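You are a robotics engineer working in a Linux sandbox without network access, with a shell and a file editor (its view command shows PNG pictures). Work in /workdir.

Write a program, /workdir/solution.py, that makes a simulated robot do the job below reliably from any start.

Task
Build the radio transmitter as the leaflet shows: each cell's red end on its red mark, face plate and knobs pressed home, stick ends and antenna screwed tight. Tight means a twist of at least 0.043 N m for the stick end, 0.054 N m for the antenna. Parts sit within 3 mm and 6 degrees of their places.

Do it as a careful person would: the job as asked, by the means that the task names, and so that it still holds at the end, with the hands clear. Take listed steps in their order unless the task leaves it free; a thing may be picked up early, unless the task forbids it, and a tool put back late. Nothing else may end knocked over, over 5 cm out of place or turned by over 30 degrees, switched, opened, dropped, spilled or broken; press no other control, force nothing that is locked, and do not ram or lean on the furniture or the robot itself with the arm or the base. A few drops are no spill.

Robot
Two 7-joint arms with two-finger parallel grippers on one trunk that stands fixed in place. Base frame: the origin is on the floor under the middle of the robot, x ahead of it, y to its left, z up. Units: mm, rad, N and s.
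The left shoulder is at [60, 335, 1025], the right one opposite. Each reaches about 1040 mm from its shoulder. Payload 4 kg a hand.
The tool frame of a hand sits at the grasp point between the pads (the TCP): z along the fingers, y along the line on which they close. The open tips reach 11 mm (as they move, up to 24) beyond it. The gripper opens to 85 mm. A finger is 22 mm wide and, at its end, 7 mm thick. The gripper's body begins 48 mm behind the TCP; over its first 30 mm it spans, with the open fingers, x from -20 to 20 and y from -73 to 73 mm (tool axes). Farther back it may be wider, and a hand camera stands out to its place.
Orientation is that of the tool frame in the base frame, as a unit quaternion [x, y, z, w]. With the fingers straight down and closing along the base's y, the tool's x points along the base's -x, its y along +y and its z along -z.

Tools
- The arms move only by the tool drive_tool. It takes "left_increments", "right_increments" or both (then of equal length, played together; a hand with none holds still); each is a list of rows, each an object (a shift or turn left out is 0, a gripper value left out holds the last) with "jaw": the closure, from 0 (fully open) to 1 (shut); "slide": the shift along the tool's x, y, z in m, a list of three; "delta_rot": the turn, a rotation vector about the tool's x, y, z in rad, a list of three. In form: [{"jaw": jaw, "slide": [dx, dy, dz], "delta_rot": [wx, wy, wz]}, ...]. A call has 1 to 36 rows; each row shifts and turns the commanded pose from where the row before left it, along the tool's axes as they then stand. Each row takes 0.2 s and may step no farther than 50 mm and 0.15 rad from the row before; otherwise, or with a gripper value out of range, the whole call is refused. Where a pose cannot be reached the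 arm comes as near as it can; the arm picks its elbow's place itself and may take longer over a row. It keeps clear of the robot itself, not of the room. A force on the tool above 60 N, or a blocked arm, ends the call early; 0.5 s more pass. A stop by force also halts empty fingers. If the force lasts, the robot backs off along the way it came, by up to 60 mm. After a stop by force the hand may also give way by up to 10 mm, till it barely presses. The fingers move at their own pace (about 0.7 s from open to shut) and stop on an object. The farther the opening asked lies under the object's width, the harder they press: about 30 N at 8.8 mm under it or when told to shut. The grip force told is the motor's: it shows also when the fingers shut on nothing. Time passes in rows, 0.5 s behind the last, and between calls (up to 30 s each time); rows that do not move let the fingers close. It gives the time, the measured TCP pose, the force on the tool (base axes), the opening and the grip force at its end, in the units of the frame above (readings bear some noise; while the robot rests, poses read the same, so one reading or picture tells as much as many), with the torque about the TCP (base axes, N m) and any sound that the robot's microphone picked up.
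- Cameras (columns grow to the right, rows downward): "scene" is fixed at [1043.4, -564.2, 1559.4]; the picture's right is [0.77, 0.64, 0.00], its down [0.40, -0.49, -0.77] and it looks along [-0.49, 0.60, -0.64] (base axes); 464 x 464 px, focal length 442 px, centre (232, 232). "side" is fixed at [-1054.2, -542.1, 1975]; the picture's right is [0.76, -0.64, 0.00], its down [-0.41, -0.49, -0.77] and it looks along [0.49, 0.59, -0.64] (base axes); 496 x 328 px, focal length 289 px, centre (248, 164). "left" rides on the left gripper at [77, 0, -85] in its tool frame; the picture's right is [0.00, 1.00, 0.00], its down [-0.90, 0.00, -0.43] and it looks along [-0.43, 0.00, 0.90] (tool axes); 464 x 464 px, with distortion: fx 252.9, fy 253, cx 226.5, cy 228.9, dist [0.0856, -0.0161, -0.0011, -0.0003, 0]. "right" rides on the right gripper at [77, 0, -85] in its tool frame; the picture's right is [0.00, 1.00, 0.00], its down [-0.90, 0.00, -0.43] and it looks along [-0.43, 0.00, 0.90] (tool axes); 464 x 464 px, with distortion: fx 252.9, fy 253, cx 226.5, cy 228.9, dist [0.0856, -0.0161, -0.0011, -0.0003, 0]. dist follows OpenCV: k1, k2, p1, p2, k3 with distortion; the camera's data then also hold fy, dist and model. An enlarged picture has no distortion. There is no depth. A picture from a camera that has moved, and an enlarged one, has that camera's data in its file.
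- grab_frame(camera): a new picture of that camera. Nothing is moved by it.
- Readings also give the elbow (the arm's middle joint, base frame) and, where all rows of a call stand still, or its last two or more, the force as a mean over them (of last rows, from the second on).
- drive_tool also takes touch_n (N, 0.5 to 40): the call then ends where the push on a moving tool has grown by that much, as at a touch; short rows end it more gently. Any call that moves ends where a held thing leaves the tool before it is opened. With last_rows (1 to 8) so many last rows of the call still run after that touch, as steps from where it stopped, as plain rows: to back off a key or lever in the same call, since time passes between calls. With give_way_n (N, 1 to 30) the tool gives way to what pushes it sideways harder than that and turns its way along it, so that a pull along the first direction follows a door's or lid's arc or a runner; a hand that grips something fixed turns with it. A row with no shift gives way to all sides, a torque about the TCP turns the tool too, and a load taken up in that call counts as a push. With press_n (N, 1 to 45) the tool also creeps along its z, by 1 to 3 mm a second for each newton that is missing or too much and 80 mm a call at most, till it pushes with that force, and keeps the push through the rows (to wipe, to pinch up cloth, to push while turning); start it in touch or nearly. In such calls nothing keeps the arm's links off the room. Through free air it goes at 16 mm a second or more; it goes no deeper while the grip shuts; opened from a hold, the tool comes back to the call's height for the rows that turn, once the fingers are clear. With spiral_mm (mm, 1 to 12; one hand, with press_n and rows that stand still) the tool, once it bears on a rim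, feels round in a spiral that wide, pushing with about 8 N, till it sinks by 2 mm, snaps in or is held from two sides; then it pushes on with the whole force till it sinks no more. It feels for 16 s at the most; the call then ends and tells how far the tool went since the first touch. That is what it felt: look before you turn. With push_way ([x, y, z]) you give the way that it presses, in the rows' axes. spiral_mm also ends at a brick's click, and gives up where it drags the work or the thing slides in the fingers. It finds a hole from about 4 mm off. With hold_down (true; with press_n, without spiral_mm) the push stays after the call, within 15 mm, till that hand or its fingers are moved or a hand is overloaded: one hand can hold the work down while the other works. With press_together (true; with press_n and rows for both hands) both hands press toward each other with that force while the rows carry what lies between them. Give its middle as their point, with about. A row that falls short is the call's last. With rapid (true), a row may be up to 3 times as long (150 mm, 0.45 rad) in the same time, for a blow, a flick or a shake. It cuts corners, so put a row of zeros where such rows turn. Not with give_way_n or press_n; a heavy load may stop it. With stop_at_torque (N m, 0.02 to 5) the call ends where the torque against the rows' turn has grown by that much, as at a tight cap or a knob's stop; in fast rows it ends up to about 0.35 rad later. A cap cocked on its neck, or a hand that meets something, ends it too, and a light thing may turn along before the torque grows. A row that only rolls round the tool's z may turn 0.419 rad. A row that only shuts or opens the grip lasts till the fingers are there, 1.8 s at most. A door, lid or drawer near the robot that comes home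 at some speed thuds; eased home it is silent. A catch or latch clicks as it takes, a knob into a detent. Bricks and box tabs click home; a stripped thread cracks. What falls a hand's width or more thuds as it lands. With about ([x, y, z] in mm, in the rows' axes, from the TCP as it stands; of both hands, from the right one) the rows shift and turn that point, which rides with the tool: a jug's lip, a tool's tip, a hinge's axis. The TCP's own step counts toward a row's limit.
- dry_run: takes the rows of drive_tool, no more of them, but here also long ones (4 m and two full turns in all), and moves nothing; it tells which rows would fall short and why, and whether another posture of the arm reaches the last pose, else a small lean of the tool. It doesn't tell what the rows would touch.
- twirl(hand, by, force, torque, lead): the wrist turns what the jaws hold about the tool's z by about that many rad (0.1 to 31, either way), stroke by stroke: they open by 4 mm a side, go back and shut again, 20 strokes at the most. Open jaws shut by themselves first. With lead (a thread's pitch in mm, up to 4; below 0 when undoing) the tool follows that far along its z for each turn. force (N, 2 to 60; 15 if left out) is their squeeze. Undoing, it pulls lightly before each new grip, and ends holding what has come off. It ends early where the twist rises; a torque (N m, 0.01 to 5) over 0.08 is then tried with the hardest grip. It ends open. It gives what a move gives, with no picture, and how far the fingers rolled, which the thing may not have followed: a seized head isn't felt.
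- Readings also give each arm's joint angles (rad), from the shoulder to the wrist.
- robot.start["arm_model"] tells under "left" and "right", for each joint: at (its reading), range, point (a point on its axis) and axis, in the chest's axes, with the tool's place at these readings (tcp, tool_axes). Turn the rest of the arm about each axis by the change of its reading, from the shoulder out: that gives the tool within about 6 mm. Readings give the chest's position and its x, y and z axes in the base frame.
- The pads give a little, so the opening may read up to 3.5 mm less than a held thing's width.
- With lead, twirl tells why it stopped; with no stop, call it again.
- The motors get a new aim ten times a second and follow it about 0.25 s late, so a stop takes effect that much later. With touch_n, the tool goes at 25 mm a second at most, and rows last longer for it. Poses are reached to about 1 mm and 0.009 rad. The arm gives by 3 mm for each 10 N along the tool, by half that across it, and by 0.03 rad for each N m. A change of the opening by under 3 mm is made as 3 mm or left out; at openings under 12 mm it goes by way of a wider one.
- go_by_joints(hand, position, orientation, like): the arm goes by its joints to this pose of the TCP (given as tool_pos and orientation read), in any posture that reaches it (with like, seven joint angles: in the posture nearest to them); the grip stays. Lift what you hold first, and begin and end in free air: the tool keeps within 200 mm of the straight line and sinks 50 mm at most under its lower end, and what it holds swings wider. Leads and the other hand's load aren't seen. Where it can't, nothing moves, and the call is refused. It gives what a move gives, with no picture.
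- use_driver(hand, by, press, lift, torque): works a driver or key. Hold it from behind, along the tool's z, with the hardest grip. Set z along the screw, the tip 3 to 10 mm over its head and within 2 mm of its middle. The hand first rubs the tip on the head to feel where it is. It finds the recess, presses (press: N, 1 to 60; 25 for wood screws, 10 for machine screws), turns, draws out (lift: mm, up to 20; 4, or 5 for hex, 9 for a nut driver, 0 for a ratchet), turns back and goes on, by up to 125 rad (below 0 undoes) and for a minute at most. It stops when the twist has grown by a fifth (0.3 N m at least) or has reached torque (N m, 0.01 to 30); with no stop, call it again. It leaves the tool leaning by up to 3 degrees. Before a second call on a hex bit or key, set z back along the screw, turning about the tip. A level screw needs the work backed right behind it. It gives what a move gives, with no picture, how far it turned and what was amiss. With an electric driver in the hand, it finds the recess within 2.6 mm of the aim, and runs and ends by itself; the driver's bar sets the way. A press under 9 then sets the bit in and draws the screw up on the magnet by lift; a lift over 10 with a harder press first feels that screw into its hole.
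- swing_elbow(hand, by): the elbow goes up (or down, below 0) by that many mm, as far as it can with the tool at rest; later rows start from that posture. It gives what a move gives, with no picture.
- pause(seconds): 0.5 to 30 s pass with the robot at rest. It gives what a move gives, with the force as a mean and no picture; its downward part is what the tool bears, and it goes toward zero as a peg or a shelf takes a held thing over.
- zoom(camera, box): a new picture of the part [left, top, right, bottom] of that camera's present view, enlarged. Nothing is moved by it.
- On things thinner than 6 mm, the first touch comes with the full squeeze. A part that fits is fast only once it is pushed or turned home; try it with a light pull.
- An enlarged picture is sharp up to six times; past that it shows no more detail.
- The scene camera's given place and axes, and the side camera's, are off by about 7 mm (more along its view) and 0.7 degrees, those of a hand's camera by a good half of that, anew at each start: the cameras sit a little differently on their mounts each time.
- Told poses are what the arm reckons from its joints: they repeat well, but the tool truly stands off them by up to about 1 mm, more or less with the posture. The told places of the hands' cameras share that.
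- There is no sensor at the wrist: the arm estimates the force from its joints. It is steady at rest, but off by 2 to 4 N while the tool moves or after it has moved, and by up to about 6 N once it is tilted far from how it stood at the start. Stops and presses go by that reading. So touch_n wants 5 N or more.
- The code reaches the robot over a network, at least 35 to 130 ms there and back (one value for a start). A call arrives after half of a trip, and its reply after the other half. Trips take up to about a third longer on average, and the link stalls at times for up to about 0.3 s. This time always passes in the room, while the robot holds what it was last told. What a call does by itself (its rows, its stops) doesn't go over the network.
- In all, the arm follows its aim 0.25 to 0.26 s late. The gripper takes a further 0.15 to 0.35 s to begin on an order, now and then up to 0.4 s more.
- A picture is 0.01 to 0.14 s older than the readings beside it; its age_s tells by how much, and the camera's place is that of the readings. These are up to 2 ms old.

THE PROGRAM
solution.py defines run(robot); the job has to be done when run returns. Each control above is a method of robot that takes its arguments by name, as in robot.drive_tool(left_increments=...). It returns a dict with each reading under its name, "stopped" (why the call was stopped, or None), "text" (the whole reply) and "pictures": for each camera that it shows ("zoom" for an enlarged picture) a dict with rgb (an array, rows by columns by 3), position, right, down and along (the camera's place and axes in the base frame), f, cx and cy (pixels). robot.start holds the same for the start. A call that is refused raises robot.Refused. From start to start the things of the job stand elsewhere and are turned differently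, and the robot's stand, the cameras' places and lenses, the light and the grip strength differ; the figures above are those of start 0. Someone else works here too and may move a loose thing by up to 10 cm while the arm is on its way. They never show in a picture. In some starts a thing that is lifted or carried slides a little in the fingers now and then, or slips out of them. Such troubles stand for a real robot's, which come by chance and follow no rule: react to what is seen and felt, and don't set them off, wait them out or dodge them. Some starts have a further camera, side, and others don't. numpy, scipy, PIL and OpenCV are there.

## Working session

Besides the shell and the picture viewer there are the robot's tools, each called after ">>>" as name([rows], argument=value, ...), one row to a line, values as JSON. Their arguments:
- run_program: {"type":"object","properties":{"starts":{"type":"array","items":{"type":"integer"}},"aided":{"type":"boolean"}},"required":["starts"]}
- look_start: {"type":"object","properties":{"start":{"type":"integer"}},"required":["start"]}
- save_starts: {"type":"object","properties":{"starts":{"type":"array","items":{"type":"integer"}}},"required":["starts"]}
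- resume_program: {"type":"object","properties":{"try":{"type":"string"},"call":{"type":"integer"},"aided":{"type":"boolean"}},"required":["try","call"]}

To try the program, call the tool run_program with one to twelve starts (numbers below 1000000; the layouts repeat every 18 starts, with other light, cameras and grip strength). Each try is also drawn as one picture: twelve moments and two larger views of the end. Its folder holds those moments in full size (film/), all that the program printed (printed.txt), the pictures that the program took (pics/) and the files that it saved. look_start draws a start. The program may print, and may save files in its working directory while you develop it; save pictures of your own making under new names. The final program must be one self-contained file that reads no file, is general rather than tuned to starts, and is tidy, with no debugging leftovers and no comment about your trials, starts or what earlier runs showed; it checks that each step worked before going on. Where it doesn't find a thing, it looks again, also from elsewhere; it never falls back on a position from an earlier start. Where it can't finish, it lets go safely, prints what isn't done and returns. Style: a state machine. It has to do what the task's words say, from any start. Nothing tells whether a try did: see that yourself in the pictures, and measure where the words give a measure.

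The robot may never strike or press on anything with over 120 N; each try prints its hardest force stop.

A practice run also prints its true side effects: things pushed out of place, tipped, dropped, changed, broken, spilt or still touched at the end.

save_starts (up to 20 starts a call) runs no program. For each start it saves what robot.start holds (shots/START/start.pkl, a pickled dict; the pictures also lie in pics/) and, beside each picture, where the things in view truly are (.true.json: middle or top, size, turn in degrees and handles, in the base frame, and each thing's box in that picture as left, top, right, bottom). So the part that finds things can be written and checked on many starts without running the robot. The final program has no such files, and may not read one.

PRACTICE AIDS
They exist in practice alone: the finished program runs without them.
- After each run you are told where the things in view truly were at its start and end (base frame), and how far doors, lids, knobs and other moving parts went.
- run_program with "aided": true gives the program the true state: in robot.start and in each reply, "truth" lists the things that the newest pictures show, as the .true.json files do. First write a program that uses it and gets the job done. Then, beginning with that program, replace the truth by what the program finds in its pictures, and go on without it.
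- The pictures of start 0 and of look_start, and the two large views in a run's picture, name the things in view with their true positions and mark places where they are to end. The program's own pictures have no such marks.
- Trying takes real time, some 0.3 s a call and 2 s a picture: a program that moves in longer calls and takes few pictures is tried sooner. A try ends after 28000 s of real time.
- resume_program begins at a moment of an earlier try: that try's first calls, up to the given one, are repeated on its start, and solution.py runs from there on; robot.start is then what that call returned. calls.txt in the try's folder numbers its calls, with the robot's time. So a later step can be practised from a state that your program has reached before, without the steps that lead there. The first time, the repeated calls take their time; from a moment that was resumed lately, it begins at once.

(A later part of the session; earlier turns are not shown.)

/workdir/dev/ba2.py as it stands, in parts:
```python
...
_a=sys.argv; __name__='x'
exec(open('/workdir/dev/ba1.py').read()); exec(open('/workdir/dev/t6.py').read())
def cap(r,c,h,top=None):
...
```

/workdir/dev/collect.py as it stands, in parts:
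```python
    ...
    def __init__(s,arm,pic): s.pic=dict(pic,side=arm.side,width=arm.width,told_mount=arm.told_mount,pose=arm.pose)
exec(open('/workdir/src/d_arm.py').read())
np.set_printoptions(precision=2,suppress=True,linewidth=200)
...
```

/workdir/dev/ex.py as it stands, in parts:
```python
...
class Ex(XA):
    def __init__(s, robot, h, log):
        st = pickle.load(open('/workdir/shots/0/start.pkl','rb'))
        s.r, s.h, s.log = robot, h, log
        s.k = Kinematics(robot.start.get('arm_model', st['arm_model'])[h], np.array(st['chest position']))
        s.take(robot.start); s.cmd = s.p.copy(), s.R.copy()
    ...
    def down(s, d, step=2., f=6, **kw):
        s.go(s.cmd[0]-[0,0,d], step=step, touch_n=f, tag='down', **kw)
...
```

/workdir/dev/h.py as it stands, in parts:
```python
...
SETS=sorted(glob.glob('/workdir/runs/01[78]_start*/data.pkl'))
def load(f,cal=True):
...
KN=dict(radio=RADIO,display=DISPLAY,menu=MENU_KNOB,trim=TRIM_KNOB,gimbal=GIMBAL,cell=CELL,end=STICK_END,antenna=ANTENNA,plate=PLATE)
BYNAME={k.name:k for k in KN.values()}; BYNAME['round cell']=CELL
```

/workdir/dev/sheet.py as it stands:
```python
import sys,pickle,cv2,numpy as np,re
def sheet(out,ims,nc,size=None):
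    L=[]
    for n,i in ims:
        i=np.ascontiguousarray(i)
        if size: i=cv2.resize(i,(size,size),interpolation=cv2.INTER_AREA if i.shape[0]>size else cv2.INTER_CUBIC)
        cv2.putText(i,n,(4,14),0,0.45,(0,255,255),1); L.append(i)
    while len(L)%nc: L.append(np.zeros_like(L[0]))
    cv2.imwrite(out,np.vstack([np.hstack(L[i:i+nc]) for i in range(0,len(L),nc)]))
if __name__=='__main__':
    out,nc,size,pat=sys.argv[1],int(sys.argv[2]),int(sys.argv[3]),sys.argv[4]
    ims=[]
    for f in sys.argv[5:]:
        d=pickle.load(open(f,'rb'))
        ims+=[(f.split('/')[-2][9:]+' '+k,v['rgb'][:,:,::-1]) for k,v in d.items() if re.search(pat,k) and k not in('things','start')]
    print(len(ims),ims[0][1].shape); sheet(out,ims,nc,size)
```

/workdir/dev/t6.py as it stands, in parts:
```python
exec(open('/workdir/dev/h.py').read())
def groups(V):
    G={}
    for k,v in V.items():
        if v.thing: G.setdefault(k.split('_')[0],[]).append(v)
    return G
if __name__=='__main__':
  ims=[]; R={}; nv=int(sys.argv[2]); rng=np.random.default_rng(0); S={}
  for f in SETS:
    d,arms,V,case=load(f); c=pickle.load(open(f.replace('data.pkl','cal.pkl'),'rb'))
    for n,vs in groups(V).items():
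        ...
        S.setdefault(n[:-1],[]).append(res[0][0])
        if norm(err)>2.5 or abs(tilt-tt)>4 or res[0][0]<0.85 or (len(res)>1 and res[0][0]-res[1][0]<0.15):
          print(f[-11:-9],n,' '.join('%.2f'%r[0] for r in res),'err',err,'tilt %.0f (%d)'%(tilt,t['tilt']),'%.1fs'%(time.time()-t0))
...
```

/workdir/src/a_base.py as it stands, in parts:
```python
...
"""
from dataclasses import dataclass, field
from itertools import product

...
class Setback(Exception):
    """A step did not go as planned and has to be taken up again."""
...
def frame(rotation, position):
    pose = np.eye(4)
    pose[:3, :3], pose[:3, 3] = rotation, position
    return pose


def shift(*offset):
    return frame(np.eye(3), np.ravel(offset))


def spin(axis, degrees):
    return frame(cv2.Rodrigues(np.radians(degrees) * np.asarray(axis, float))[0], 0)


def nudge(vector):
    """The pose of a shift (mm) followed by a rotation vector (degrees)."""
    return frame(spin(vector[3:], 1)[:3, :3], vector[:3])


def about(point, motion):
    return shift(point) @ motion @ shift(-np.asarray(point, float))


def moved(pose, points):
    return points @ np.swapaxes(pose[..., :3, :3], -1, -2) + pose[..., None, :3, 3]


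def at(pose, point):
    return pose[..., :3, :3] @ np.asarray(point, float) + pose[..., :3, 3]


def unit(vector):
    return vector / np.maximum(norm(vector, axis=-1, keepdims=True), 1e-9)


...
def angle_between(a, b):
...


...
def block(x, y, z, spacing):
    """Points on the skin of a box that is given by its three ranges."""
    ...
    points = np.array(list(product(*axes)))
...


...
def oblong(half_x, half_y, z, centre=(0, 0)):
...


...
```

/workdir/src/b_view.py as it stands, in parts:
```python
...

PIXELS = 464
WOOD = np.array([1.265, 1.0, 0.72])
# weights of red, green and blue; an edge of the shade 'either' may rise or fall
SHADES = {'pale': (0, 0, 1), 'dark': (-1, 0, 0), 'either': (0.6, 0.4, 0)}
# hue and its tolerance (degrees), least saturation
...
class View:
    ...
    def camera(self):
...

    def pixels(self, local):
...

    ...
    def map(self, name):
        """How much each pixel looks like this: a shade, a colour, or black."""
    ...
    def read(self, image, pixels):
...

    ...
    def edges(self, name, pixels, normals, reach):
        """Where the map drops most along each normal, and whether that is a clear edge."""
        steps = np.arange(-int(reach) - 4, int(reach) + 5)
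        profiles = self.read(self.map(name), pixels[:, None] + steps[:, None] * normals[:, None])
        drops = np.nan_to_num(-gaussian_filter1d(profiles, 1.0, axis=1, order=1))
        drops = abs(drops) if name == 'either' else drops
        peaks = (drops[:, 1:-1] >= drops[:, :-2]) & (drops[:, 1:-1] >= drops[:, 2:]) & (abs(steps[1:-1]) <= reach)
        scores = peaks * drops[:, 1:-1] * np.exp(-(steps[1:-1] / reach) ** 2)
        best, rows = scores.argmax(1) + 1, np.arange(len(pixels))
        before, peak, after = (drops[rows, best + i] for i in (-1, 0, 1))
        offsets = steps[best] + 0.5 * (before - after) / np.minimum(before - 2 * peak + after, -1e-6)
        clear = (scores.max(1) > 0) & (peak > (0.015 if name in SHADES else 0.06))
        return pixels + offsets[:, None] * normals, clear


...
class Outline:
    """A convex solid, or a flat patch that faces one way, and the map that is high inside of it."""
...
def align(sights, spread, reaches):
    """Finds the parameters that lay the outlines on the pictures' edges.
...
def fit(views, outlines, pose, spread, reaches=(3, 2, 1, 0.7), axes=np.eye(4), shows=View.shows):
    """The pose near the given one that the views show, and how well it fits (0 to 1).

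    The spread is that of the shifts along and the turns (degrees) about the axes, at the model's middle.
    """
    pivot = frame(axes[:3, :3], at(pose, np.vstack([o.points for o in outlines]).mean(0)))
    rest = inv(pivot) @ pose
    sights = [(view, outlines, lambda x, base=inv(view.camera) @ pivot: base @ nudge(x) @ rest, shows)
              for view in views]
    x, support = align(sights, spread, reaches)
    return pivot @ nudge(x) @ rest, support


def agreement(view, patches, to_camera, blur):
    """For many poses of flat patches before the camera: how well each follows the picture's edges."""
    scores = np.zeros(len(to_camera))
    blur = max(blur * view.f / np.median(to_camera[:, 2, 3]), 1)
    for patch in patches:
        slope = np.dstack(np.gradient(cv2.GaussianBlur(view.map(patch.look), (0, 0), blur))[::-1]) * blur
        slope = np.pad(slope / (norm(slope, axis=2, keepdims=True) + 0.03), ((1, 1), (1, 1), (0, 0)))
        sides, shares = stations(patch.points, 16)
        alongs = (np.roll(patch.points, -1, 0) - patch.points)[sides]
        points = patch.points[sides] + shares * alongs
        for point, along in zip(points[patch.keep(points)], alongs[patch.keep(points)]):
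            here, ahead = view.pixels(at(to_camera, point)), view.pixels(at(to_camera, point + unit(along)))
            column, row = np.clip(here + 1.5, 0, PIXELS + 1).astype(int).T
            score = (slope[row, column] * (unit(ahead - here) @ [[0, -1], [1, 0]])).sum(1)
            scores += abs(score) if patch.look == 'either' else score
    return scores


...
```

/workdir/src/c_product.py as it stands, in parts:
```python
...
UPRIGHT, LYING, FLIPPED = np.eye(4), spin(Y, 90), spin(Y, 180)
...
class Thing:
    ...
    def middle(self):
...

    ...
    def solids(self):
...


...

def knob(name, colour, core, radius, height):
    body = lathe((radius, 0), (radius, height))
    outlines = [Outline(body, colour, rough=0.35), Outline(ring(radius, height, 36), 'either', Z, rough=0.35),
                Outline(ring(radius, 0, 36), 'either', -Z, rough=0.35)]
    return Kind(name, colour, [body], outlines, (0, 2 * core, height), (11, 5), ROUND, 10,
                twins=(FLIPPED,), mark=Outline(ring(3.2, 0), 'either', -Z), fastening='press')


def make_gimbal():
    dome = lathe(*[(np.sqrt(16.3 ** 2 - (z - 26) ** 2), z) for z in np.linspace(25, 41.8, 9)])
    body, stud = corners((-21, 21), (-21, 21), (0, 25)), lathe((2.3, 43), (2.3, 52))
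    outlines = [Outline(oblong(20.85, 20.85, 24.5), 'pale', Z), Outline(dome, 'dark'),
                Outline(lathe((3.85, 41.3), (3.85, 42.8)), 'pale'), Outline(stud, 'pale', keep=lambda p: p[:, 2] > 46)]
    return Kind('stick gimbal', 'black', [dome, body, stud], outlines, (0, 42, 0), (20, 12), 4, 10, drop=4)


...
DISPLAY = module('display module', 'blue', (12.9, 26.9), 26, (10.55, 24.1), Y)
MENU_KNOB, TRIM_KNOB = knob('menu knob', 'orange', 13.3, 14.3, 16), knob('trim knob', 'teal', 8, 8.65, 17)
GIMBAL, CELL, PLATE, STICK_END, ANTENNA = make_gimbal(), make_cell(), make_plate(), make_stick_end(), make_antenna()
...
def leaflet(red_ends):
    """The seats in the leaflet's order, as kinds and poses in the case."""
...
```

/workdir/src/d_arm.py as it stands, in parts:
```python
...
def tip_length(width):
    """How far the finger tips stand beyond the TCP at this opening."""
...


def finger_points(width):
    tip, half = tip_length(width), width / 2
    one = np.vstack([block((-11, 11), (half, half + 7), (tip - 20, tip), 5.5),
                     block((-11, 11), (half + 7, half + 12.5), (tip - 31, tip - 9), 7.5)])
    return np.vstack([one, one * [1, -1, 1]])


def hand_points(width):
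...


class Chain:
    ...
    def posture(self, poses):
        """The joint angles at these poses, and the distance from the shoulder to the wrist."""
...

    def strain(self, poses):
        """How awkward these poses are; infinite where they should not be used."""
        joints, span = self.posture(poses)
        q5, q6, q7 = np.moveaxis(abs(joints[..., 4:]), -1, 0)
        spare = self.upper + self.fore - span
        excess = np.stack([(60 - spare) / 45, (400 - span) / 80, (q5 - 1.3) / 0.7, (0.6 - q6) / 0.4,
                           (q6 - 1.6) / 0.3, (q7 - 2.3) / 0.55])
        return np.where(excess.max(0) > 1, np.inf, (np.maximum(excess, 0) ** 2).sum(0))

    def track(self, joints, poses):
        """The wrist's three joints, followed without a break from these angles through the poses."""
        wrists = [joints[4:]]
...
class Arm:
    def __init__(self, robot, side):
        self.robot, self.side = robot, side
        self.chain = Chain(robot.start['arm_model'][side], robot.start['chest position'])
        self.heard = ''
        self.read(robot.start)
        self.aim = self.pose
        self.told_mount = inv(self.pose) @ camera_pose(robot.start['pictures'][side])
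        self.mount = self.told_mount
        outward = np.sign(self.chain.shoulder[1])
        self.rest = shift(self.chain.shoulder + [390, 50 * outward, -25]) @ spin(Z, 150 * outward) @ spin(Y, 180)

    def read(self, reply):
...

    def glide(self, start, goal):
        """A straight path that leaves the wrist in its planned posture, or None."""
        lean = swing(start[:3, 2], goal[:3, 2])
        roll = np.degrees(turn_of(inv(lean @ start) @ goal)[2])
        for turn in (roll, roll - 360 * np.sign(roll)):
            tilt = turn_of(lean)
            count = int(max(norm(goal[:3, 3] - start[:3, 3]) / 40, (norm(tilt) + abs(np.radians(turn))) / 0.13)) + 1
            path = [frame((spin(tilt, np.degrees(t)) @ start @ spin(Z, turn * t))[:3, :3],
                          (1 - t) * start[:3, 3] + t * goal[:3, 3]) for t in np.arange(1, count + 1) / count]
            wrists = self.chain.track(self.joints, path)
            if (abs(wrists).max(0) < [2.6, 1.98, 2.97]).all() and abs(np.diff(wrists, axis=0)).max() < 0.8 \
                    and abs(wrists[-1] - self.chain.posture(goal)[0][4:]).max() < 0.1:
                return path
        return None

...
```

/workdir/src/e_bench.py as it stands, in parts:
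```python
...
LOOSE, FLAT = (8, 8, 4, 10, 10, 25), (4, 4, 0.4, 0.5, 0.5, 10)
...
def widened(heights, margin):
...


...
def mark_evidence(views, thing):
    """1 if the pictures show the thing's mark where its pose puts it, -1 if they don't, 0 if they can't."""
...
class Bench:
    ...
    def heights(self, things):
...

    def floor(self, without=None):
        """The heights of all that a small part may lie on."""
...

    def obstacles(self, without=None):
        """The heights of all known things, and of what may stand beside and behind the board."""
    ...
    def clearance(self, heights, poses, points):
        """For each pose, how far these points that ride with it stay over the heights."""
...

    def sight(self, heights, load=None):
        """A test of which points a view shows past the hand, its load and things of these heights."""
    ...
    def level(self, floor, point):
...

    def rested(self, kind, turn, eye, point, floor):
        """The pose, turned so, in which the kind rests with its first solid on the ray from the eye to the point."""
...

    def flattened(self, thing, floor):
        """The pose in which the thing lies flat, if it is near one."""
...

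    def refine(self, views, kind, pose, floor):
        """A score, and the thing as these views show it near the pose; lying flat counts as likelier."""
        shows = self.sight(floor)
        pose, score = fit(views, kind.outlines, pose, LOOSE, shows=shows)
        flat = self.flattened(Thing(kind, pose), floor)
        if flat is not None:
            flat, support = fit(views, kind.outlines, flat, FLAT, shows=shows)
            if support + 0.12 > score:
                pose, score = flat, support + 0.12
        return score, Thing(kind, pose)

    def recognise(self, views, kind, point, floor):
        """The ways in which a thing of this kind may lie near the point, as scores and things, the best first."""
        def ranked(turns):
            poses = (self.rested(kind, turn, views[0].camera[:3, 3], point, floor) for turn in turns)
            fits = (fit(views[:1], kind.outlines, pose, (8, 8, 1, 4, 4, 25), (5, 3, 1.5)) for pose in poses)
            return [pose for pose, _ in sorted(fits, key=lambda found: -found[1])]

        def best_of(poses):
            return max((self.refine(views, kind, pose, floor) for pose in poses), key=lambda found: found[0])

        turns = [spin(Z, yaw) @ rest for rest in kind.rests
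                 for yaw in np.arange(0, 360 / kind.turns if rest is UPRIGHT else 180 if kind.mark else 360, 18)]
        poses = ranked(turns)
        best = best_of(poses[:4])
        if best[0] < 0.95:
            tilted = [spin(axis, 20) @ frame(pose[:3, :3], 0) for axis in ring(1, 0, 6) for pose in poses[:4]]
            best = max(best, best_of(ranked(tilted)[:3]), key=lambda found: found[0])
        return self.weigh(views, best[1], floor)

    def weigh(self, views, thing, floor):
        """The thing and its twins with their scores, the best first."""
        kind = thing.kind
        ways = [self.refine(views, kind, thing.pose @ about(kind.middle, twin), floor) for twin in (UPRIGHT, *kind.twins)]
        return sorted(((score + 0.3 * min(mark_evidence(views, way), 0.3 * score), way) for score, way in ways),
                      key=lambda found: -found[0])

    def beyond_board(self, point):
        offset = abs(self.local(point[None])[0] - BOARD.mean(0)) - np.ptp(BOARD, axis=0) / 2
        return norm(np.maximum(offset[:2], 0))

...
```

```bash
cd /workdir; python - <<'EOF'
s=open('src/e_bench.py').read()
a=s.index('    def refine(self'); b=s.index('    def recognise(self')
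s=s[:a]+'''    def refine(self, views, kind, guess, floor):
        """A score, and the thing as these views show it near the guess; lying flat counts as likelier."""
        shows = self.sight(floor)
        pose, score = fit(views, kind.outlines, guess, LOOSE, shows=shows)
        for flat in [self.flattened(Thing(kind, near), floor) for near in (pose, guess)]:
            if flat is not None:
                flat, support = fit(views, kind.outlines, flat, FLAT, shows=shows)
                if support + 0.15 > score:
                    pose, score = flat, support + 0.15
        return score, Thing(kind, pose)

'''+s[b:]
a=s.index('    def weigh(self'); b=s.index('    def beyond_board')
s=s[:a]+'''    def weigh(self, views, thing, floor):
        """Of the thing and its twins, those that the views leave possible, with their scores, the best first."""
        kind = thing.kind
        ways = [self.refine(views, kind, thing.pose @ about(kind.middle, twin), floor) for twin in (UPRIGHT, *kind.twins)]
        odds = np.array([score + 0.3 * mark_evidence(views, way) for score, way in ways])
        return [ways[i] for i in np.argsort(-odds) if odds[i] > odds.max() - 0.15]

'''+s[b:]
s=s.replace("if best[0] < 0.95:","if best[0] < 1:")
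open('src/e_bench.py','w').write(s)
s=open('src/c_product.py').read()
s=s.replace("outlines = [Outline(body, colour, rough=0.35),","outlines = [Outline(body, 'either', rough=0.35),")
open('src/c_product.py','w').write(s)
EOF
sed -i 's/(len(res)>1 and res\[0\]\[0\]-res\[1\]\[0\]<0.15)/(len(res)>1 and nv>2)/' dev/t6.py
python dev/t6.py menu,trim 1;python dev/t6.py menu,trim,radio,end,gimbal 3
```

```text
trim 1.08 1.13
menu 1.08 1.13
12 trim0 1.12 1.12 err [-0.4   0.16  0.31] tilt 90 (90) 0.2s
t7 gimbal0 1.14 err [ 0.3  -0.36 -2.54] tilt 0 (0) 0.4s
t7 end0 0.98 0.87 err [ 0.3   0.09 -3.53] tilt 87 (85) 0.2s
t7 trim0 0.95 0.95 err [ 1.14  0.06 -1.29] tilt 85 (90) 0.2s
t7 trim1 0.96 err [ 0.19 -0.19 -3.1 ] tilt 2 (0) 0.3s
t7 radio0 0.87 err [ 0.68 -0.56 -0.62] tilt 83 (90) 0.5s
20 trim0 1.12 1.12 err [-0.09 -0.38  0.31] tilt 90 (90) 0.2s
20 end1 1.05 0.92 err [-0.14  0.14  0.13] tilt 87 (87) 0.5s
21 trim0 0.84 0.84 err [0.21 0.29 0.84] tilt 90 (0) 0.2s
23 end1 1.15 1.01 err [-0.29  0.15  0.43] tilt 87 (87) 0.3s
24 gimbal1 0.69 err [ 0.69 -1.49 -2.33] tilt 19 (18) 0.4s
24 end1 0.96 0.86 err [1.22 1.01 0.01] tilt 87 (87) 0.5s
26 end1 1.03 0.96 err [0.53 0.78 0.27] tilt 87 (87) 0.5s
31 end0 1.04 0.95 err [0.63 0.   0.27] tilt 87 (87) 0.5s
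31 trim0 1.14 1.14 err [ 0.32 -0.15  0.76] tilt 91 (87) 0.1s
31 trim1 1.13 1.13 err [0.77 0.07 0.43] tilt 90 (90) 0.1s
trim 0.84 1.12
gimbal 0.69 1.13
radio 0.87 1.15
end 0.94 1.11
menu 1.02 1.05
```

View /workdir/v/a.png

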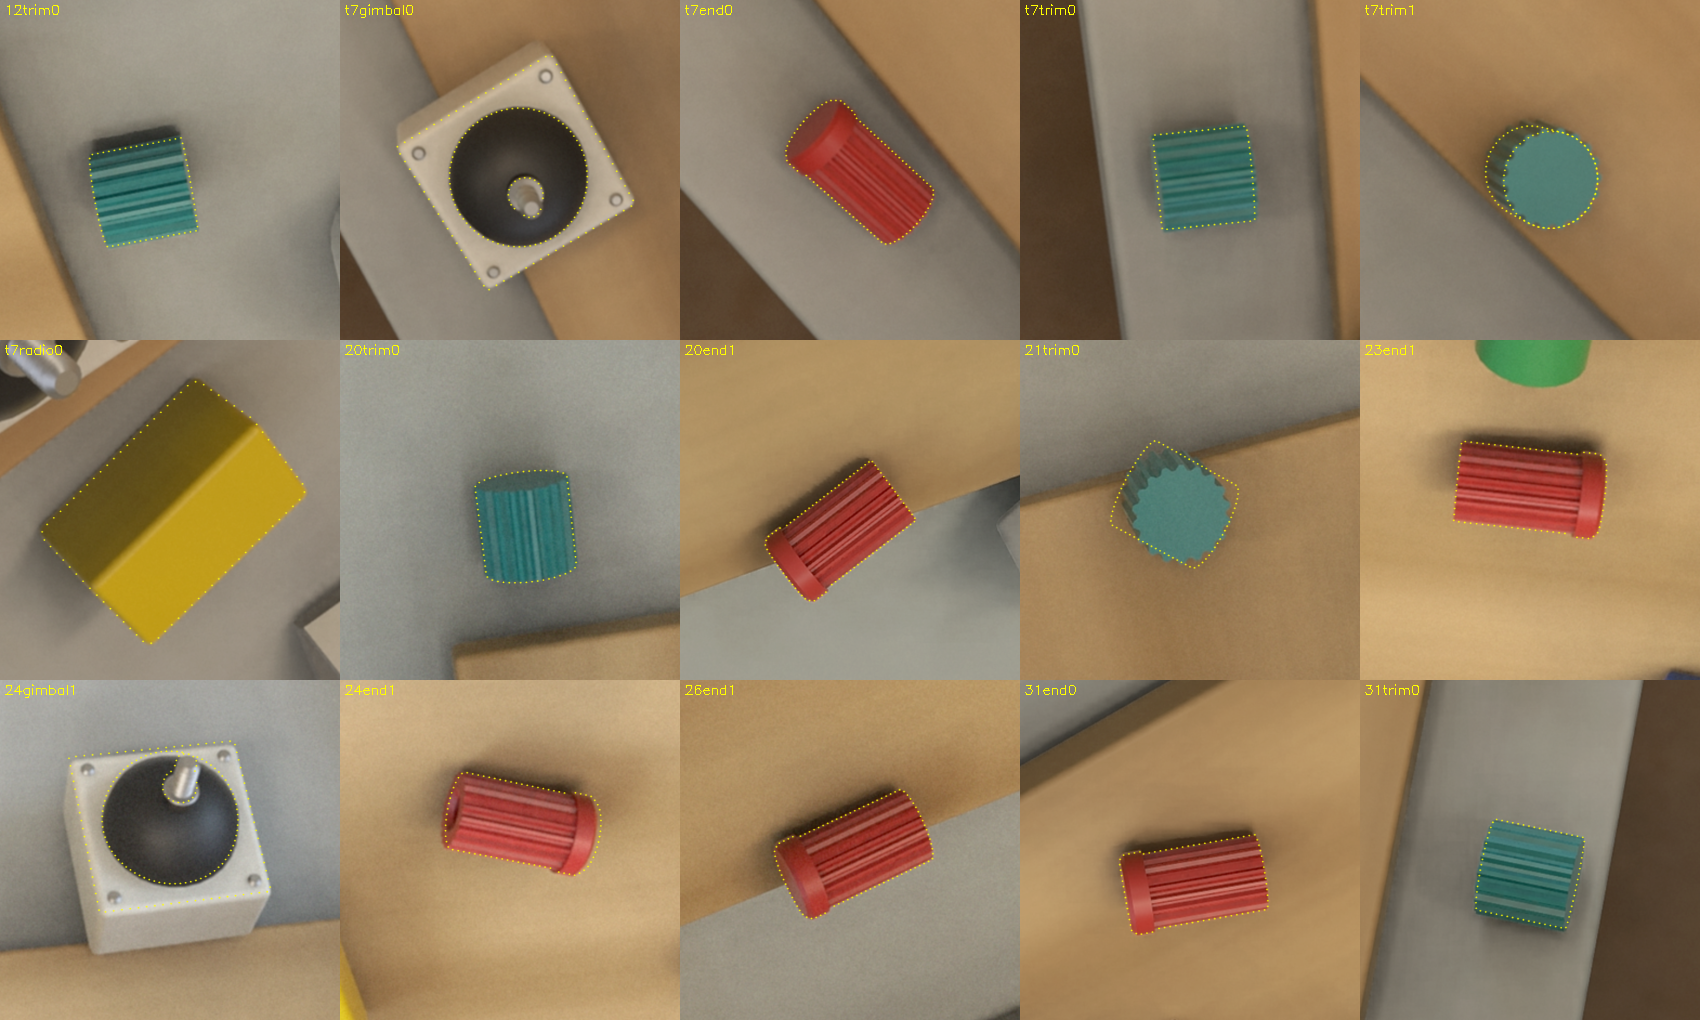

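```bash
cd /workdir; python - <<'EOF'
s=open('src/b_view.py').read()
s=s.replace('''        profiles = self.read(self.map(name), pixels[:, None] + steps[:, None] * normals[:, None])
        drops = np.nan_to_num(-gaussian_filter1d(profiles, 1.0, axis=1, order=1))
        drops = abs(drops) if name == 'either' else drops
''','''        across = pixels[:, None] + steps[:, None] * normals[:, None]
        profiles = [self.read(self.map(look), across) for look in (('either', 'pale') if name == 'either' else (name,))]
        drops = np.nan_to_num(-gaussian_filter1d(profiles, 1.0, axis=2, order=1))
        drops = norm(drops, axis=0) if name == 'either' else drops[0]
''')
a=s.index("    rest = inv(pivot) @ pose"); b=s.index("def agreement")
s=s[:a]+'''    rest = inv(pivot) @ pose

    def placer(i, base):
        return lambda x: shift(*x[6 + 2 * i:8 + 2 * i], 0) @ base @ nudge(x[:6]) @ rest

    sights = [(view, outlines, placer(i, inv(view.camera) @ pivot), shows) for i, view in enumerate(views)]
    x, support = align(sights, [*spread] + [VIEW_SLACK * (len(views) > 1)] * 2 * len(views), reaches)
    return pivot @ nudge(x[:6]) @ rest, support


'''+s[b:]
s=s.replace("PIXELS = 464\n","PIXELS = 464\nVIEW_SLACK = 0.35  # how far the told places of two pictures may disagree\n")
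open('src/b_view.py','w').write(s)
s=open('src/e_bench.py').read()
a=s.index("        turns = [spin(Z, yaw) @ rest"); b=s.index("        if best[0] < 1:")
s=s[:a]+'''        poses = []
        for rest in kind.rests:
            period = 360 / kind.turns if rest is UPRIGHT else 180 if kind.mark else 360
            poses += ranked(spin(Z, yaw) @ rest for yaw in np.arange(0, period, 18))[:2]
        best = best_of(poses)
'''+s[b:]
s=s.replace("for pose in poses[:4]]","for pose in poses]")
open('src/e_bench.py','w').write(s)
s=open('src/c_product.py').read()
s=s.replace("Outline(oblong(20.85, 20.85, 24.5), 'pale', Z)","Outline(oblong(20.85, 20.85, 24.5), 'either', Z)")
open('src/c_product.py','w').write(s)
EOF
python dev/t6.py menu,trim,radio,end,gimbal,display 1;python dev/t6.py menu,trim,radio,end,gimbal,display,antenna,cell 3
```

```text
12 trim0 1.05 err [-0.24  0.11  0.47] tilt 0 (90) 0.1s
t7 radio0 0.96 0.96 0.84 err [-0.16  2.25 -2.37] tilt 86 (90) 0.3s
trim 1.05 1.15
gimbal 0.97 1.13
radio 0.96 1.15
display 1.05 1.08
end 1.07 1.15
menu 1.12 1.14
t7 trim0 1.15 1.15 err [ 0.5  -0.37  0.48] tilt 90 (90) 0.2s
t7 radio0 0.88 0.81 err [ 0.66 -0.57 -1.1 ] tilt 84 (90) 0.6s
t7 end1 1.14 1.01 err [-0.3  -0.72  0.26] tilt 87 (87) 0.3s
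20 trim0 1.08 1.08 err [-0.43  0.92  0.56] tilt 90 (90) 0.2s
26 end1 1.15 1.00 err [0.51 0.52 0.45] tilt 87 (87) 0.4s
31 end0 1.14 1.00 err [ 0.48 -0.02  0.3 ] tilt 87 (87) 0.3s
31 trim0 1.15 1.15 err [ 0.33 -0.18  0.77] tilt 91 (87) 0.2s
31 trim1 1.15 1.15 err [ 0.78 -0.38  0.6 ] tilt 90 (90) 0.2s
trim 1.00 1.15
gimbal 0.98 1.13
radio 0.88 1.15
display 0.97 0.99
cell 1.11 1.14
end 1.09 1.15
menu 1.12 1.14
antenna 1.14 1.15
```

```bash
cd /workdir; cat > dev/t7.py <<'EOF'
__name__='x'; exec(open('/workdir/dev/t6.py').read())
import copy
data=[]
for f in SETS:
    d,arms,V,case=load(f); c=pickle.load(open(f.replace('data.pkl','cal.pkl'),'rb'))
    for n,vs in groups(V).items():
        if n[:4] in('trim','menu'): data.append((f,n,vs,c))
for var in('either','colour','both','dark'):
  out=[]
  for f,n,vs,c in data:
    B=Bench(c['case'+vs[0].arm.side[0]]); fl=B.floor(); t=vs[0].thing; k0=KN[n[:-1]]
    for v in vs[:2]:
      sc=[]
      for rest in k0.rests:
        k=copy.copy(k0); body=k.solids[0]
        k.outlines={'either':[Outline(body,'either',rough=.35)],'colour':[Outline(body,k.colour,rough=.35)],'dark':[Outline(body,'dark' if k0 is TRIM_KNOB else k.colour,rough=.35)],'both':[Outline(body,k.colour,rough=.35),Outline(body*[1,1,1],'either',rough=.35)]}[var]+k0.outlines[1:]
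        best=0
        for yaw in np.arange(0,15 if rest is UPRIGHT else 180,18):
            p=B.rested(k,spin(Z,yaw)@rest,v.camera[:3,3],np.array(t['centre']),fl); p,s=fit([v],k.outlines,p,FLAT); best=max(best,s)
        sc.append(best)
      good=int(t['tilt']>45); out.append((sc[good],sc[good]-sc[1-good],good))
  o=np.array(out); print(var,'min',o[:,0].min().round(2),'margin upright',np.sort(o[o[:,2]==0,1])[:5],'lying',np.sort(o[o[:,2]==1,1])[:5])
EOF
python dev/t7.py
```

```text
either min 0.83 margin upright [0.03 0.06 0.09 0.09 0.1 ] lying [0.06 0.1  0.1  0.12 0.13]
colour min 0.76 margin upright [0.3  0.3  0.32 0.33 0.33] lying [0.15 0.19 0.25 0.25 0.28]
both min 0.83 margin upright [0.03 0.06 0.09 0.09 0.1 ] lying [0.06 0.1  0.1  0.12 0.13]
dark min 0.82 margin upright [0.07 0.12 0.13 0.14 0.16] lying [0.14 0.15 0.15 0.17 0.18]
```

```bash
cd /workdir; sed -i "s/outlines = \[Outline(body, 'either', rough=0.35),/outlines = [Outline(body, colour, rough=0.35),/" src/c_product.py; python dev/t6.py menu,trim 1;python dev/t6.py menu,trim 3
```

```text
21 trim0 0.98 err [ 0.73  2.56 -1.85] tilt 17 (0) 0.2s
21 trim1 1.00 err [ 1.37  2.22 -4.13] tilt 13 (0) 0.2s
23 trim1 0.85 err [ 1.72  2.12 -1.6 ] tilt 13 (0) 0.2s
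27 trim1 0.99 err [ 1.6   0.92 -3.19] tilt 8 (0) 0.2s
trim 0.85 1.06
menu 1.01 1.14
12 trim0 1.14 1.14 err [-0.53  0.15  0.48] tilt 90 (90) 0.3s
t7 trim0 1.03 1.03 err [ 0.69 -0.09  0.41] tilt 90 (90) 0.2s
20 trim0 1.12 1.12 err [-0.15 -0.5   0.62] tilt 90 (90) 0.2s
21 trim1 0.77 err [ 0.9   1.49 -0.39] tilt 14 (0) 0.2s
27 trim1 0.79 err [ 1.71  1.01 -0.7 ] tilt 13 (0) 0.2s
31 trim0 1.06 1.06 err [ 0.45 -0.12  0.77] tilt 91 (87) 0.2s
31 trim1 1.08 1.08 err [ 0.87 -0.1   0.68] tilt 90 (90) 0.2s
trim 0.77 1.00
menu 1.02 1.14
```

```bash
cd /workdir; sed -i "s/SHADES = {'pale': (0, 0, 1), /SHADES = {'pale': (0, 0, 1), 'cool': (-1, 0.75, 0), /" src/b_view.py; python - <<'EOF'
s=open('/workdir/src/c_product.py').read()
s=s.replace("def knob(name, colour, core, radius, height):","def knob(name, colour, look, core, radius, height):").replace("[Outline(body, colour, rough=0.35),","[Outline(body, look, rough=0.35),")
s=s.replace("MENU_KNOB, TRIM_KNOB = knob('menu knob', 'orange', 13.3, 14.3, 16), knob('trim knob', 'teal', 8, 8.65, 17)","MENU_KNOB = knob('menu knob', 'orange', 'orange', 13.3, 14.3, 16)\nTRIM_KNOB = knob('trim knob', 'teal', 'cool', 8, 8.65, 17)")
open('/workdir/src/c_product.py','w').write(s)
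EOF
sed -i "s/for var in('either','colour','both','dark')/for var in('dark',)/; s/'dark' if k0/'cool' if k0/" dev/t7.py; python dev/t7.py; python dev/t6.py trim 1;python dev/t6.py trim 3
```

```text
dark min 0.82 margin upright [0.29 0.34 0.35 0.36 0.36] lying [0.11 0.13 0.19 0.22 0.23]
trim 1.08 1.15
12 trim0 1.13 1.13 err [-0.46  0.16  0.44] tilt 90 (90) 0.3s
t7 trim0 1.12 1.12 err [ 0.54 -0.05  0.4 ] tilt 90 (90) 0.2s
20 trim0 1.12 1.12 err [-0.1  -0.51  0.58] tilt 90 (90) 0.2s
31 trim0 1.15 1.15 err [ 0.38 -0.1   0.74] tilt 91 (87) 0.2s
31 trim1 1.15 1.15 err [ 0.79 -0.13  0.6 ] tilt 90 (90) 0.2s
trim 1.12 1.15
```

```bash
cd /workdir; sed -i 's/^from itertools import product/from enum import Enum, auto\nfrom functools import cache\nfrom itertools import product/; s/from dataclasses import dataclass, field/from dataclasses import dataclass/' src/a_base.py
python - <<'EOF'
s=open('/workdir/src/d_arm.py').read()
s=s.replace('''        self.mount = self.told_mount
        outward = np.sign(self.chain.shoulder[1])
        self.rest = shift(self.chain.shoulder + [390, 50 * outward, -25]) @ spin(Z, 150 * outward) @ spin(Y, 180)
''','''        self.mount, self.balance = self.told_mount, np.full(3, 1 / 130, np.float32)
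        self.outward = np.sign(self.chain.shoulder[1])
        self.rest = shift(self.chain.shoulder + [390, 50 * self.outward, -25]) @ spin(Z, 150 * self.outward) @ FLIPPED
''')
s=s.replace('''    def glide(self, start, goal):''','''    def strain(self, poses):
        """How awkward these poses are, with the other arm at rest; infinite where they should not be used."""
        across = -self.outward * poses[..., 1, 3]
        return self.chain.strain(poses) + np.where(across > 190, np.inf, np.maximum(across, 0) / 200)

    def drawn_in(self, pose):
        """The pose, brought toward the shoulder if the arm would be stretched too far."""
        excess = self.chain.posture(pose)[1] - (self.chain.upper + self.chain.fore - 12)
        return shift(1.1 * max(excess, 0) * unit((self.chain.shoulder - pose[:3, 3]) * [1, 1, 0])) @ pose

    def glide(self, start, goal):''')
s=s.replace('''    one = np.vstack([block((-11, 11), (half, half + 7), (tip - 20, tip), 5.5),
                     block((-11, 11), (half + 7, half + 12.5), (tip - 31, tip - 9), 7.5)])''','''    one = np.vstack([block((-11, 11), (half, half + 7), (tip - 4, tip), 4.5),
                     block((-11, 11), (half, half + 7), (tip - 24, tip - 11), 7.5),
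                     block((-8, 8), (half + 8, half + 12.5), (tip - 31, tip - 9), 5.5)])''')
open('/workdir/src/d_arm.py','w').write(s)
EOF
cat > src/f_plan.py <<'EOF'
# ---------------------------------------------------------------- planning

LEANS = np.arange(-13, 15) * 90 / 7
GOOD_ENOUGH, DETOUR = 5.0, 3.0
RELEASE_GAP = 2.0


@dataclass
class Move:
    """One hand takes a thing at one tool pose and lets it go at another."""
    arm: Arm
    take: np.ndarray
    put: np.ndarray
    width: float
    gap: float          # between each open finger and the thing
    to_seat: bool


@cache
def grasps(kind):
    """Tool poses in the kind's frame, the widths there, and how poor each grasp is."""
    found = []
    for axis, width in zip((X, Y, Z), kind.widths):
        endwise = axis is Z
        ahead = X if endwise else -Z
        signs = (1, -1) if endwise or kind.turns == 1 else (1,)
        leans = [0] if endwise and kind.turns == ROUND else LEANS
        holds = [kind.middle[2]] if endwise else kind.holds
        for sign, lean, (i, hold), (j, depth) in product(signs, leans, enumerate(holds), enumerate(kind.depths)) if width else ():
            tool = shift(*kind.solids[-1].mean(0)[:2], hold) @ spin(axis, lean) \
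                @ frame(np.c_[np.cross(sign * axis, ahead), sign * axis, ahead], 0) @ shift(0, 0, depth - tip_length(width))
            skin = moved(inv(tool), kind.skin)
            if not ((skin[:, 2] < -42) & (abs(skin[:, 0]) < 24)).any():
                found.append((tool, width, 0.3 * i + 0.6 * j ** 2))
    return tuple(map(np.array, zip(*found)))


def variants(kind, pose):
    """The poses that look the same as this one; of a round thing, the first has its y axis level."""
    if kind.turns == ROUND:
        pose = pose @ spin(Z, np.degrees(np.arctan2(pose[2, 1], pose[2, 0])))
    return np.array([pose @ spin(Z, 360 * i / kind.turns) for i in range(kind.turns)])


def hover_height(thing, tools, width):
    """How far over these tool poses the finger tips are well clear of the thing."""
    tips = moved(tools, oblong(11, width / 2 + 7, tip_length(width)))[..., 2].min(-1)
    return np.maximum(moved(thing.pose, thing.kind.points)[:, 2].max() + 14 - tips, thing.kind.entry + 18)


class Planner:
    """Finds the ways to move one thing among all the others."""

    def __init__(self, arms, bench, thing, wary=True):
        self.arms, self.bench, self.thing, self.kind = arms, bench, thing, thing.kind
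        self.heights = bench.obstacles(thing) if wary else bench.heights([t for t in bench.things if t is not thing])
        self.tight, self.roomy, self.coarse = (widened(self.heights, margin) for margin in (1, 4, 9))

    def fingers(self, heights, tools, width, gap):
        points = np.vstack([finger_points(width), finger_points(width + 2 * gap)])
        return self.bench.clearance(heights, tools, points)

    def costs(self, pose, tools, width, gap, drop):
        """For each arm and tool pose: the cost of holding the thing so at this pose; and the rise that it needs."""
        lifted = tools.copy()
        lifted[:, 2, 3] += hover_height(Thing(self.kind, pose), tools, width)
        costs = np.array([np.maximum(arm.strain(tools), arm.strain(lifted)) for arm in self.arms])
        rise, use = np.zeros(len(tools)), np.isfinite(costs).any(0)
        tools = tools[use]
        rise[use] = np.maximum(0.7 - self.fingers(self.tight, tools, width, gap), 0)
        room = self.fingers(self.roomy, tools, width, gap) + rise[use]
        hand = self.bench.clearance(self.coarse, tools, hand_points(width + 2 * gap))
        sight = unit(tip_length(width) * Z - self.arms[0].mount[:3, 3]) @ tools[:, 2, :3].T
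        costs[:, use] += np.where((rise[use] > drop) | (hand < 4), np.inf, 0) + 0.15 * rise[use] \
            + np.clip((2.5 - room) / 3, 0, 0.8) + np.clip((20 - hand) / 20, 0, 1) + 1.2 * (1 + sight) \
            + (angle_between(tools[:, :3, 2], -Z) / 50) ** 2 + np.degrees(np.arcsin(abs(tools[:, 2, 1]))) / 12
        return costs, rise

    def options(self, pose, gap, drop=0.0):
        """The costs by arm, grasp and variant of holding the thing at this pose, and the tool poses."""
        poses, widths, _ = grasps(self.kind)
        tools = variants(self.kind, pose) @ poses[:, None]
        costs = np.full((len(self.arms), *tools.shape[:2]), np.inf)
        likely = (tools[..., 2, 2] < -0.56) & (abs(tools[..., 2, 1]) < 0.42)
        for width in np.unique(widths):
            use = likely & (widths == width)[:, None]
            if use.any():
                costs[:, use] = self.costs(pose, tools[use], width, gap, drop)[0]
        return costs, tools

    def stations(self):
        """Poses at free spots of the board where the thing may be set down."""
        room = cv2.distanceTransform(np.uint8(self.heights == 0), cv2.DIST_L2, 3)
        x, y = np.indices(GRID) - GRID[:, None, None] / 2
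        worth = np.where(room > self.kind.size / 2 + 10, np.minimum(room, 40) - 0.03 * abs(y) - 0.08 * x, -np.inf)
        turns = [spin(Z, yaw) @ rest for rest in self.kind.rests[:2]
                 for yaw in np.arange(0, 360 / self.kind.turns if rest is UPRIGHT else 360, 15 if rest is UPRIGHT else 30)]
        stations = []
        for _ in range(6):
            spot = np.unravel_index(worth.argmax(), GRID)
            if np.isfinite(worth[spot]):
                worth[np.hypot(x - x[spot], y - y[spot]) < 75] = -np.inf
                stations += [self.bench.board @ shift(np.r_[np.subtract([x[spot], y[spot]], at(turn, self.kind.middle)[:2]),
                                                            -moved(turn, self.kind.points)[:, 2].min()]) @ turn for turn in turns]
        return stations

    def plan(self, seat, gap, noise):
        """The first move on the cheapest way to the seat, with up to two stops between; None if there is none."""
        _, widths, poor = grasps(self.kind)
        poor = poor + noise * np.random.random((len(self.arms), len(poor)))
        start = self.options(self.thing.pose, gap)
        targets = [self.options(seat, RELEASE_GAP, self.kind.drop)]
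        first = start[0].min(2) + poor
        totals = (first + targets[0][0].min(2))[None]
        if totals.min() > GOOD_ENOUGH and np.isfinite(first).any():
            targets += [self.options(station, 5) for station in self.stations()]
            costs = np.array([target[0].min(2) for target in targets])
            links = np.array([(cost + costs + poor).min((1, 2)) for cost in costs]) + DETOUR
            onward = np.r_[0, links[1:, 0]]
            onward = np.r_[0, (links[1:] + onward).min(1)]
            totals = first + costs + onward[:, None, None]
        if not np.isfinite(totals.min()):
            return None
        target, arm, grasp = np.unravel_index(totals.argmin(), totals.shape)
        take, put = (tools[grasp, costs[arm, grasp].argmin()] for costs, tools in (start, targets[target]))
        return Move(self.arms[arm], take, put, widths[grasp], gap, target == 0)

    def upright_grips(self, seat, gap):
        """The options at the seat that grip the thing near its top, with little lean."""
        costs, tools = self.options(seat, gap)
        poses, widths, poor = grasps(self.kind)
        good = (poses[:, 2, 2] < -0.75) & (widths == self.kind.widths[1])
        return np.where(good[:, None], costs + poor[:, None], np.inf), tools

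    def stroke(self, seat):
        """The arm, the tool pose and the angle of the best clockwise stroke about the seat's axis."""
        costs, tools = self.upright_grips(seat, 4)
        best = (np.inf, None, None, None)
        for steps in range(2, 8):
            totals = np.max([np.roll(costs, i, 2) for i in range(steps + 1)], 0) + 16 / steps
            arm, grasp, variant = np.unravel_index(totals.argmin(), totals.shape)
            if totals.min() < best[0]:
                best = (totals.min(), self.arms[arm], tools[grasp, variant], steps * 360 / ROUND)
        if best[1] is None:
            raise Setback(f'no hand can turn the {self.kind.name}')
        return best[1:]

    def push(self, seat):
        """The arm and the tool pose at which the shut finger tips bear on the top of the seated thing."""
        costs, tools = self.upright_grips(seat, RELEASE_GAP)
        costs = costs + 8 * (1 + tools[..., 2, 2])
        if not np.isfinite(costs.min()):
            raise Setback(f'no hand can press the {self.kind.name}')
        arm, grasp, variant = np.unravel_index(costs.argmin(), costs.shape)
        tool, knob = tools[grasp, variant], self.kind.solids[-1]
        corner = at(tool, [-8.5 * np.clip(tool[2, 0] / 0.15, -1, 1), 0, tip_length(0)])
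        return self.arms[arm], shift(at(seat, [*knob.mean(0)[:2], knob[:, 2].max()]) - corner) @ tool
EOF
cat > dev/t8.py <<'EOF'
exec(open('/workdir/dev/h.py').read())
import re,ast
class FR:
    def __init__(s): s.start=pickle.load(open('/workdir/shots/0/start.pkl','rb'))
def layout(n):
    txt=open('/workdir/v/all.txt').read().split('== ')[n+1].split('\n')[1:]; out=[]
    for l in txt:
        m=re.match(r'\s+(.*?) (\[.*?\]) (\[.*?\]) (\S+) (\S+) (\[.*?\])',l)
        if m and m[1] in BYNAME: out.append((BYNAME[m[1]],np.array(ast.literal_eval(m[2])),float(m[4]),float(m[5]),ast.literal_eval(m[6])))
    return out
def build(n):
    L=layout(n); y0=[l for l in L if l[0] is PLATE][0][1][1]-205; B=Bench(shift(685,y0,752)); rng=np.random.default_rng(n)
    for k,c,yaw,tilt,zr in L:
        R=spin(Z,yaw+90)
        if k is CELL: R=spin(Z,yaw)@LYING
        elif k is PLATE: R=np.eye(4)
        elif k is GIMBAL and tilt>5:
            loc=c-[665,y0,0]; w=X*np.sign(loc[0]) if abs(loc[0])/145>abs(loc[1])/300 else Y*np.sign(loc[1]); R=spin(np.cross(Z,w),tilt)@R
        elif k is RADIO and tilt>5: R=R@spin(X,tilt)
        elif tilt>5: R=spin(Z,yaw)@spin(Y,tilt)
        p=shift(c-at(R,k.middle))@R; p=shift(0,0,zr[0]+(1 if tilt>5 and k is not CELL else 2 if k is CELL else 0)-moved(p,k.points)[:,2].min())@p
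        B.things.append(Thing(k,p))
    return B
def td(t): return 'lean%.0f%s r%.0f'%(angle_between(t[:3,2],-Z),'f' if t[2,0]>0.05 else 'n' if t[2,0]<-0.05 else '',np.degrees(np.arcsin(abs(t[2,1]))))
if __name__=='__main__':
  R=FR(); arms=[Arm(R,s) for s in('left','right')]
  for n in map(int,sys.argv[1].split(',')):
    B=build(n); print('==',n,B.case[1,3]); t0=time.time()
    for kind,seat in leaflet([-1,-1]):
        seat=B.case@seat; c=[t for t in B.things if t.kind is kind and not t.fitted]
        if not c: print('   missing',kind.name); B.things.append(Thing(kind,seat,True)); continue
        th=min(c,key=lambda t:norm(t.middle-seat[:3,3])); s='%s %s t%.0f:'%(kind.name[:9],np.round(th.middle[:2]-[685,B.case[1,3]]).astype(int),angle_between(th.pose[:3,2],Z)); odd=False
        for hop in range(5):
            for gap,wary in((5,True),(2.5,True),(2.5,False)):
                P=Planner(arms,B,th,wary); m=P.plan(seat,gap,0)
                if m: break
            if not m: s+=' NO PLAN'; odd=True; break
            held=inv(m.take)@th.pose; th.pose=m.put@held
            cst,rise=P.costs(th.pose,m.put[None],m.width,2,kind.drop)
            s+=' %s w%d%s %s>%s c%.1f%s'%(m.arm.side[0],m.width,'' if gap==5 else '!' if wary else '!!',td(m.take),td(m.put),cst[arms.index(m.arm),0],' rise%.1f'%rise[0] if rise[0] else '')
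            odd|=gap!=5
            if m.to_seat: break
            s+=' @%s t%.0f |'%(np.round(th.middle[:2]-[685,B.case[1,3]]).astype(int),angle_between(th.pose[:3,2],Z)); odd=True
        th.pose=seat; th.fitted=True
        try:
            if kind.fastening=='screw': a,t,ang=P.stroke(seat); s+=' stroke %s %s %d'%(a.side[0],td(t),ang)
            if kind.fastening=='press': a,t=P.push(seat); s+=' push %s %s'%(a.side[0],td(t))
        except Setback as e: s+=' '+str(e); odd=True
        if odd or len(sys.argv)>2: print('  ',s)
    print('   %.1fs'%(time.time()-t0))
EOF
python dev/t8.py 0,7 all
```

```text
== 0 -5.0
   radio mod [  20 -265] t0: r w22 lean13f r0>lean13f r0 c0.2
   stick gim [  80 -215] t0: r w42 lean26f r0>lean26f r0 c1.4
   stick gim [-157 -146] t0: r w42 lean13f r0>lean13f r0 c1.9
   cell [-115 -199] t90: r w18 lean0 r0>lean0 r0 c2.9 rise3.7
   cell [-115 -261] t90: r w18! lean0 r0>lean0 r0 c2.0 rise3.7
   display m [   4 -187] t0: r w53 lean13f r0>lean13f r0 c0.8
   face plat [ 25 205] t0: l w14 lean13f r0>lean13f r0 c0.2 push r lean13f r0
   stick end [ -76 -122] t86: NO PLAN stroke l lean13f r0 105
   stick end [ -25 -272] t86: r w15!! lean35n r0>lean51f r0 c1.1 stroke r lean13f r0 105
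   menu knob [-120   27] t0: r w26 lean0 r0>lean0 r0 c0.2 push r lean0 r0
   trim knob [-88 196] t0: l w16 lean13f r0>lean13f r0 c0.3 push l lean13f r0
   trim knob [-151  242] t0: l w16 lean26f r0>lean26f r0 c0.6 push r lean13f r0
   antenna [  95 -272] t0: r w14 lean26f r0>lean26f r0 c0.3 stroke r lean26f r0 90
   12.0s
== 7 45.0
   radio mod [ 154 -200] t90: r w40 lean26f r0>lean26f r0 c0.6 @[-124 -127] t90 | r w40 lean51f r0>lean39n r0 c3.2 rise1.7
   stick gim [-155   45] t0: l w42 lean0 r0>lean0 r0 c2.3
   stick gim [  80 -215] t0: r w42 lean26f r0>lean26f r0 c2.0 rise1.2
   cell [-115 -199] t90: l w18 lean0 r0>lean0 r0 c2.0 rise3.7
   cell [-115 -261] t90: r w18! lean0 r0>lean0 r0 c2.3 rise3.7
   display m [  34 -270] t0: r w25 lean13f r0>lean13f r0 c0.2 @[-124 -127] t0 | r w53 lean13f r0>lean13f r0 c1.0
   face plat [ 25 205] t0: l w14 lean13f r0>lean13f r0 c0.2 push l lean13f r0
   stick end [-178  125] t85: NO PLAN stroke l lean13f r0 105
   stick end [ -25 -229] t87: NO PLAN stroke r lean26f r0 105
   menu knob [157  25] t0: l w26 lean26f r0>lean26f r0 c0.3 push r lean0 r0
   trim knob [-155  224] t0: l w16 lean13f r0>lean13f r0 c0.2 push l lean13f r0
   trim knob [-188  264] t90: NO PLAN push r lean13f r0
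   antenna [  95 -272] t0: r w14 lean26f r0>lean26f r0 c0.5 stroke l lean26f r0 105
   20.6s
```

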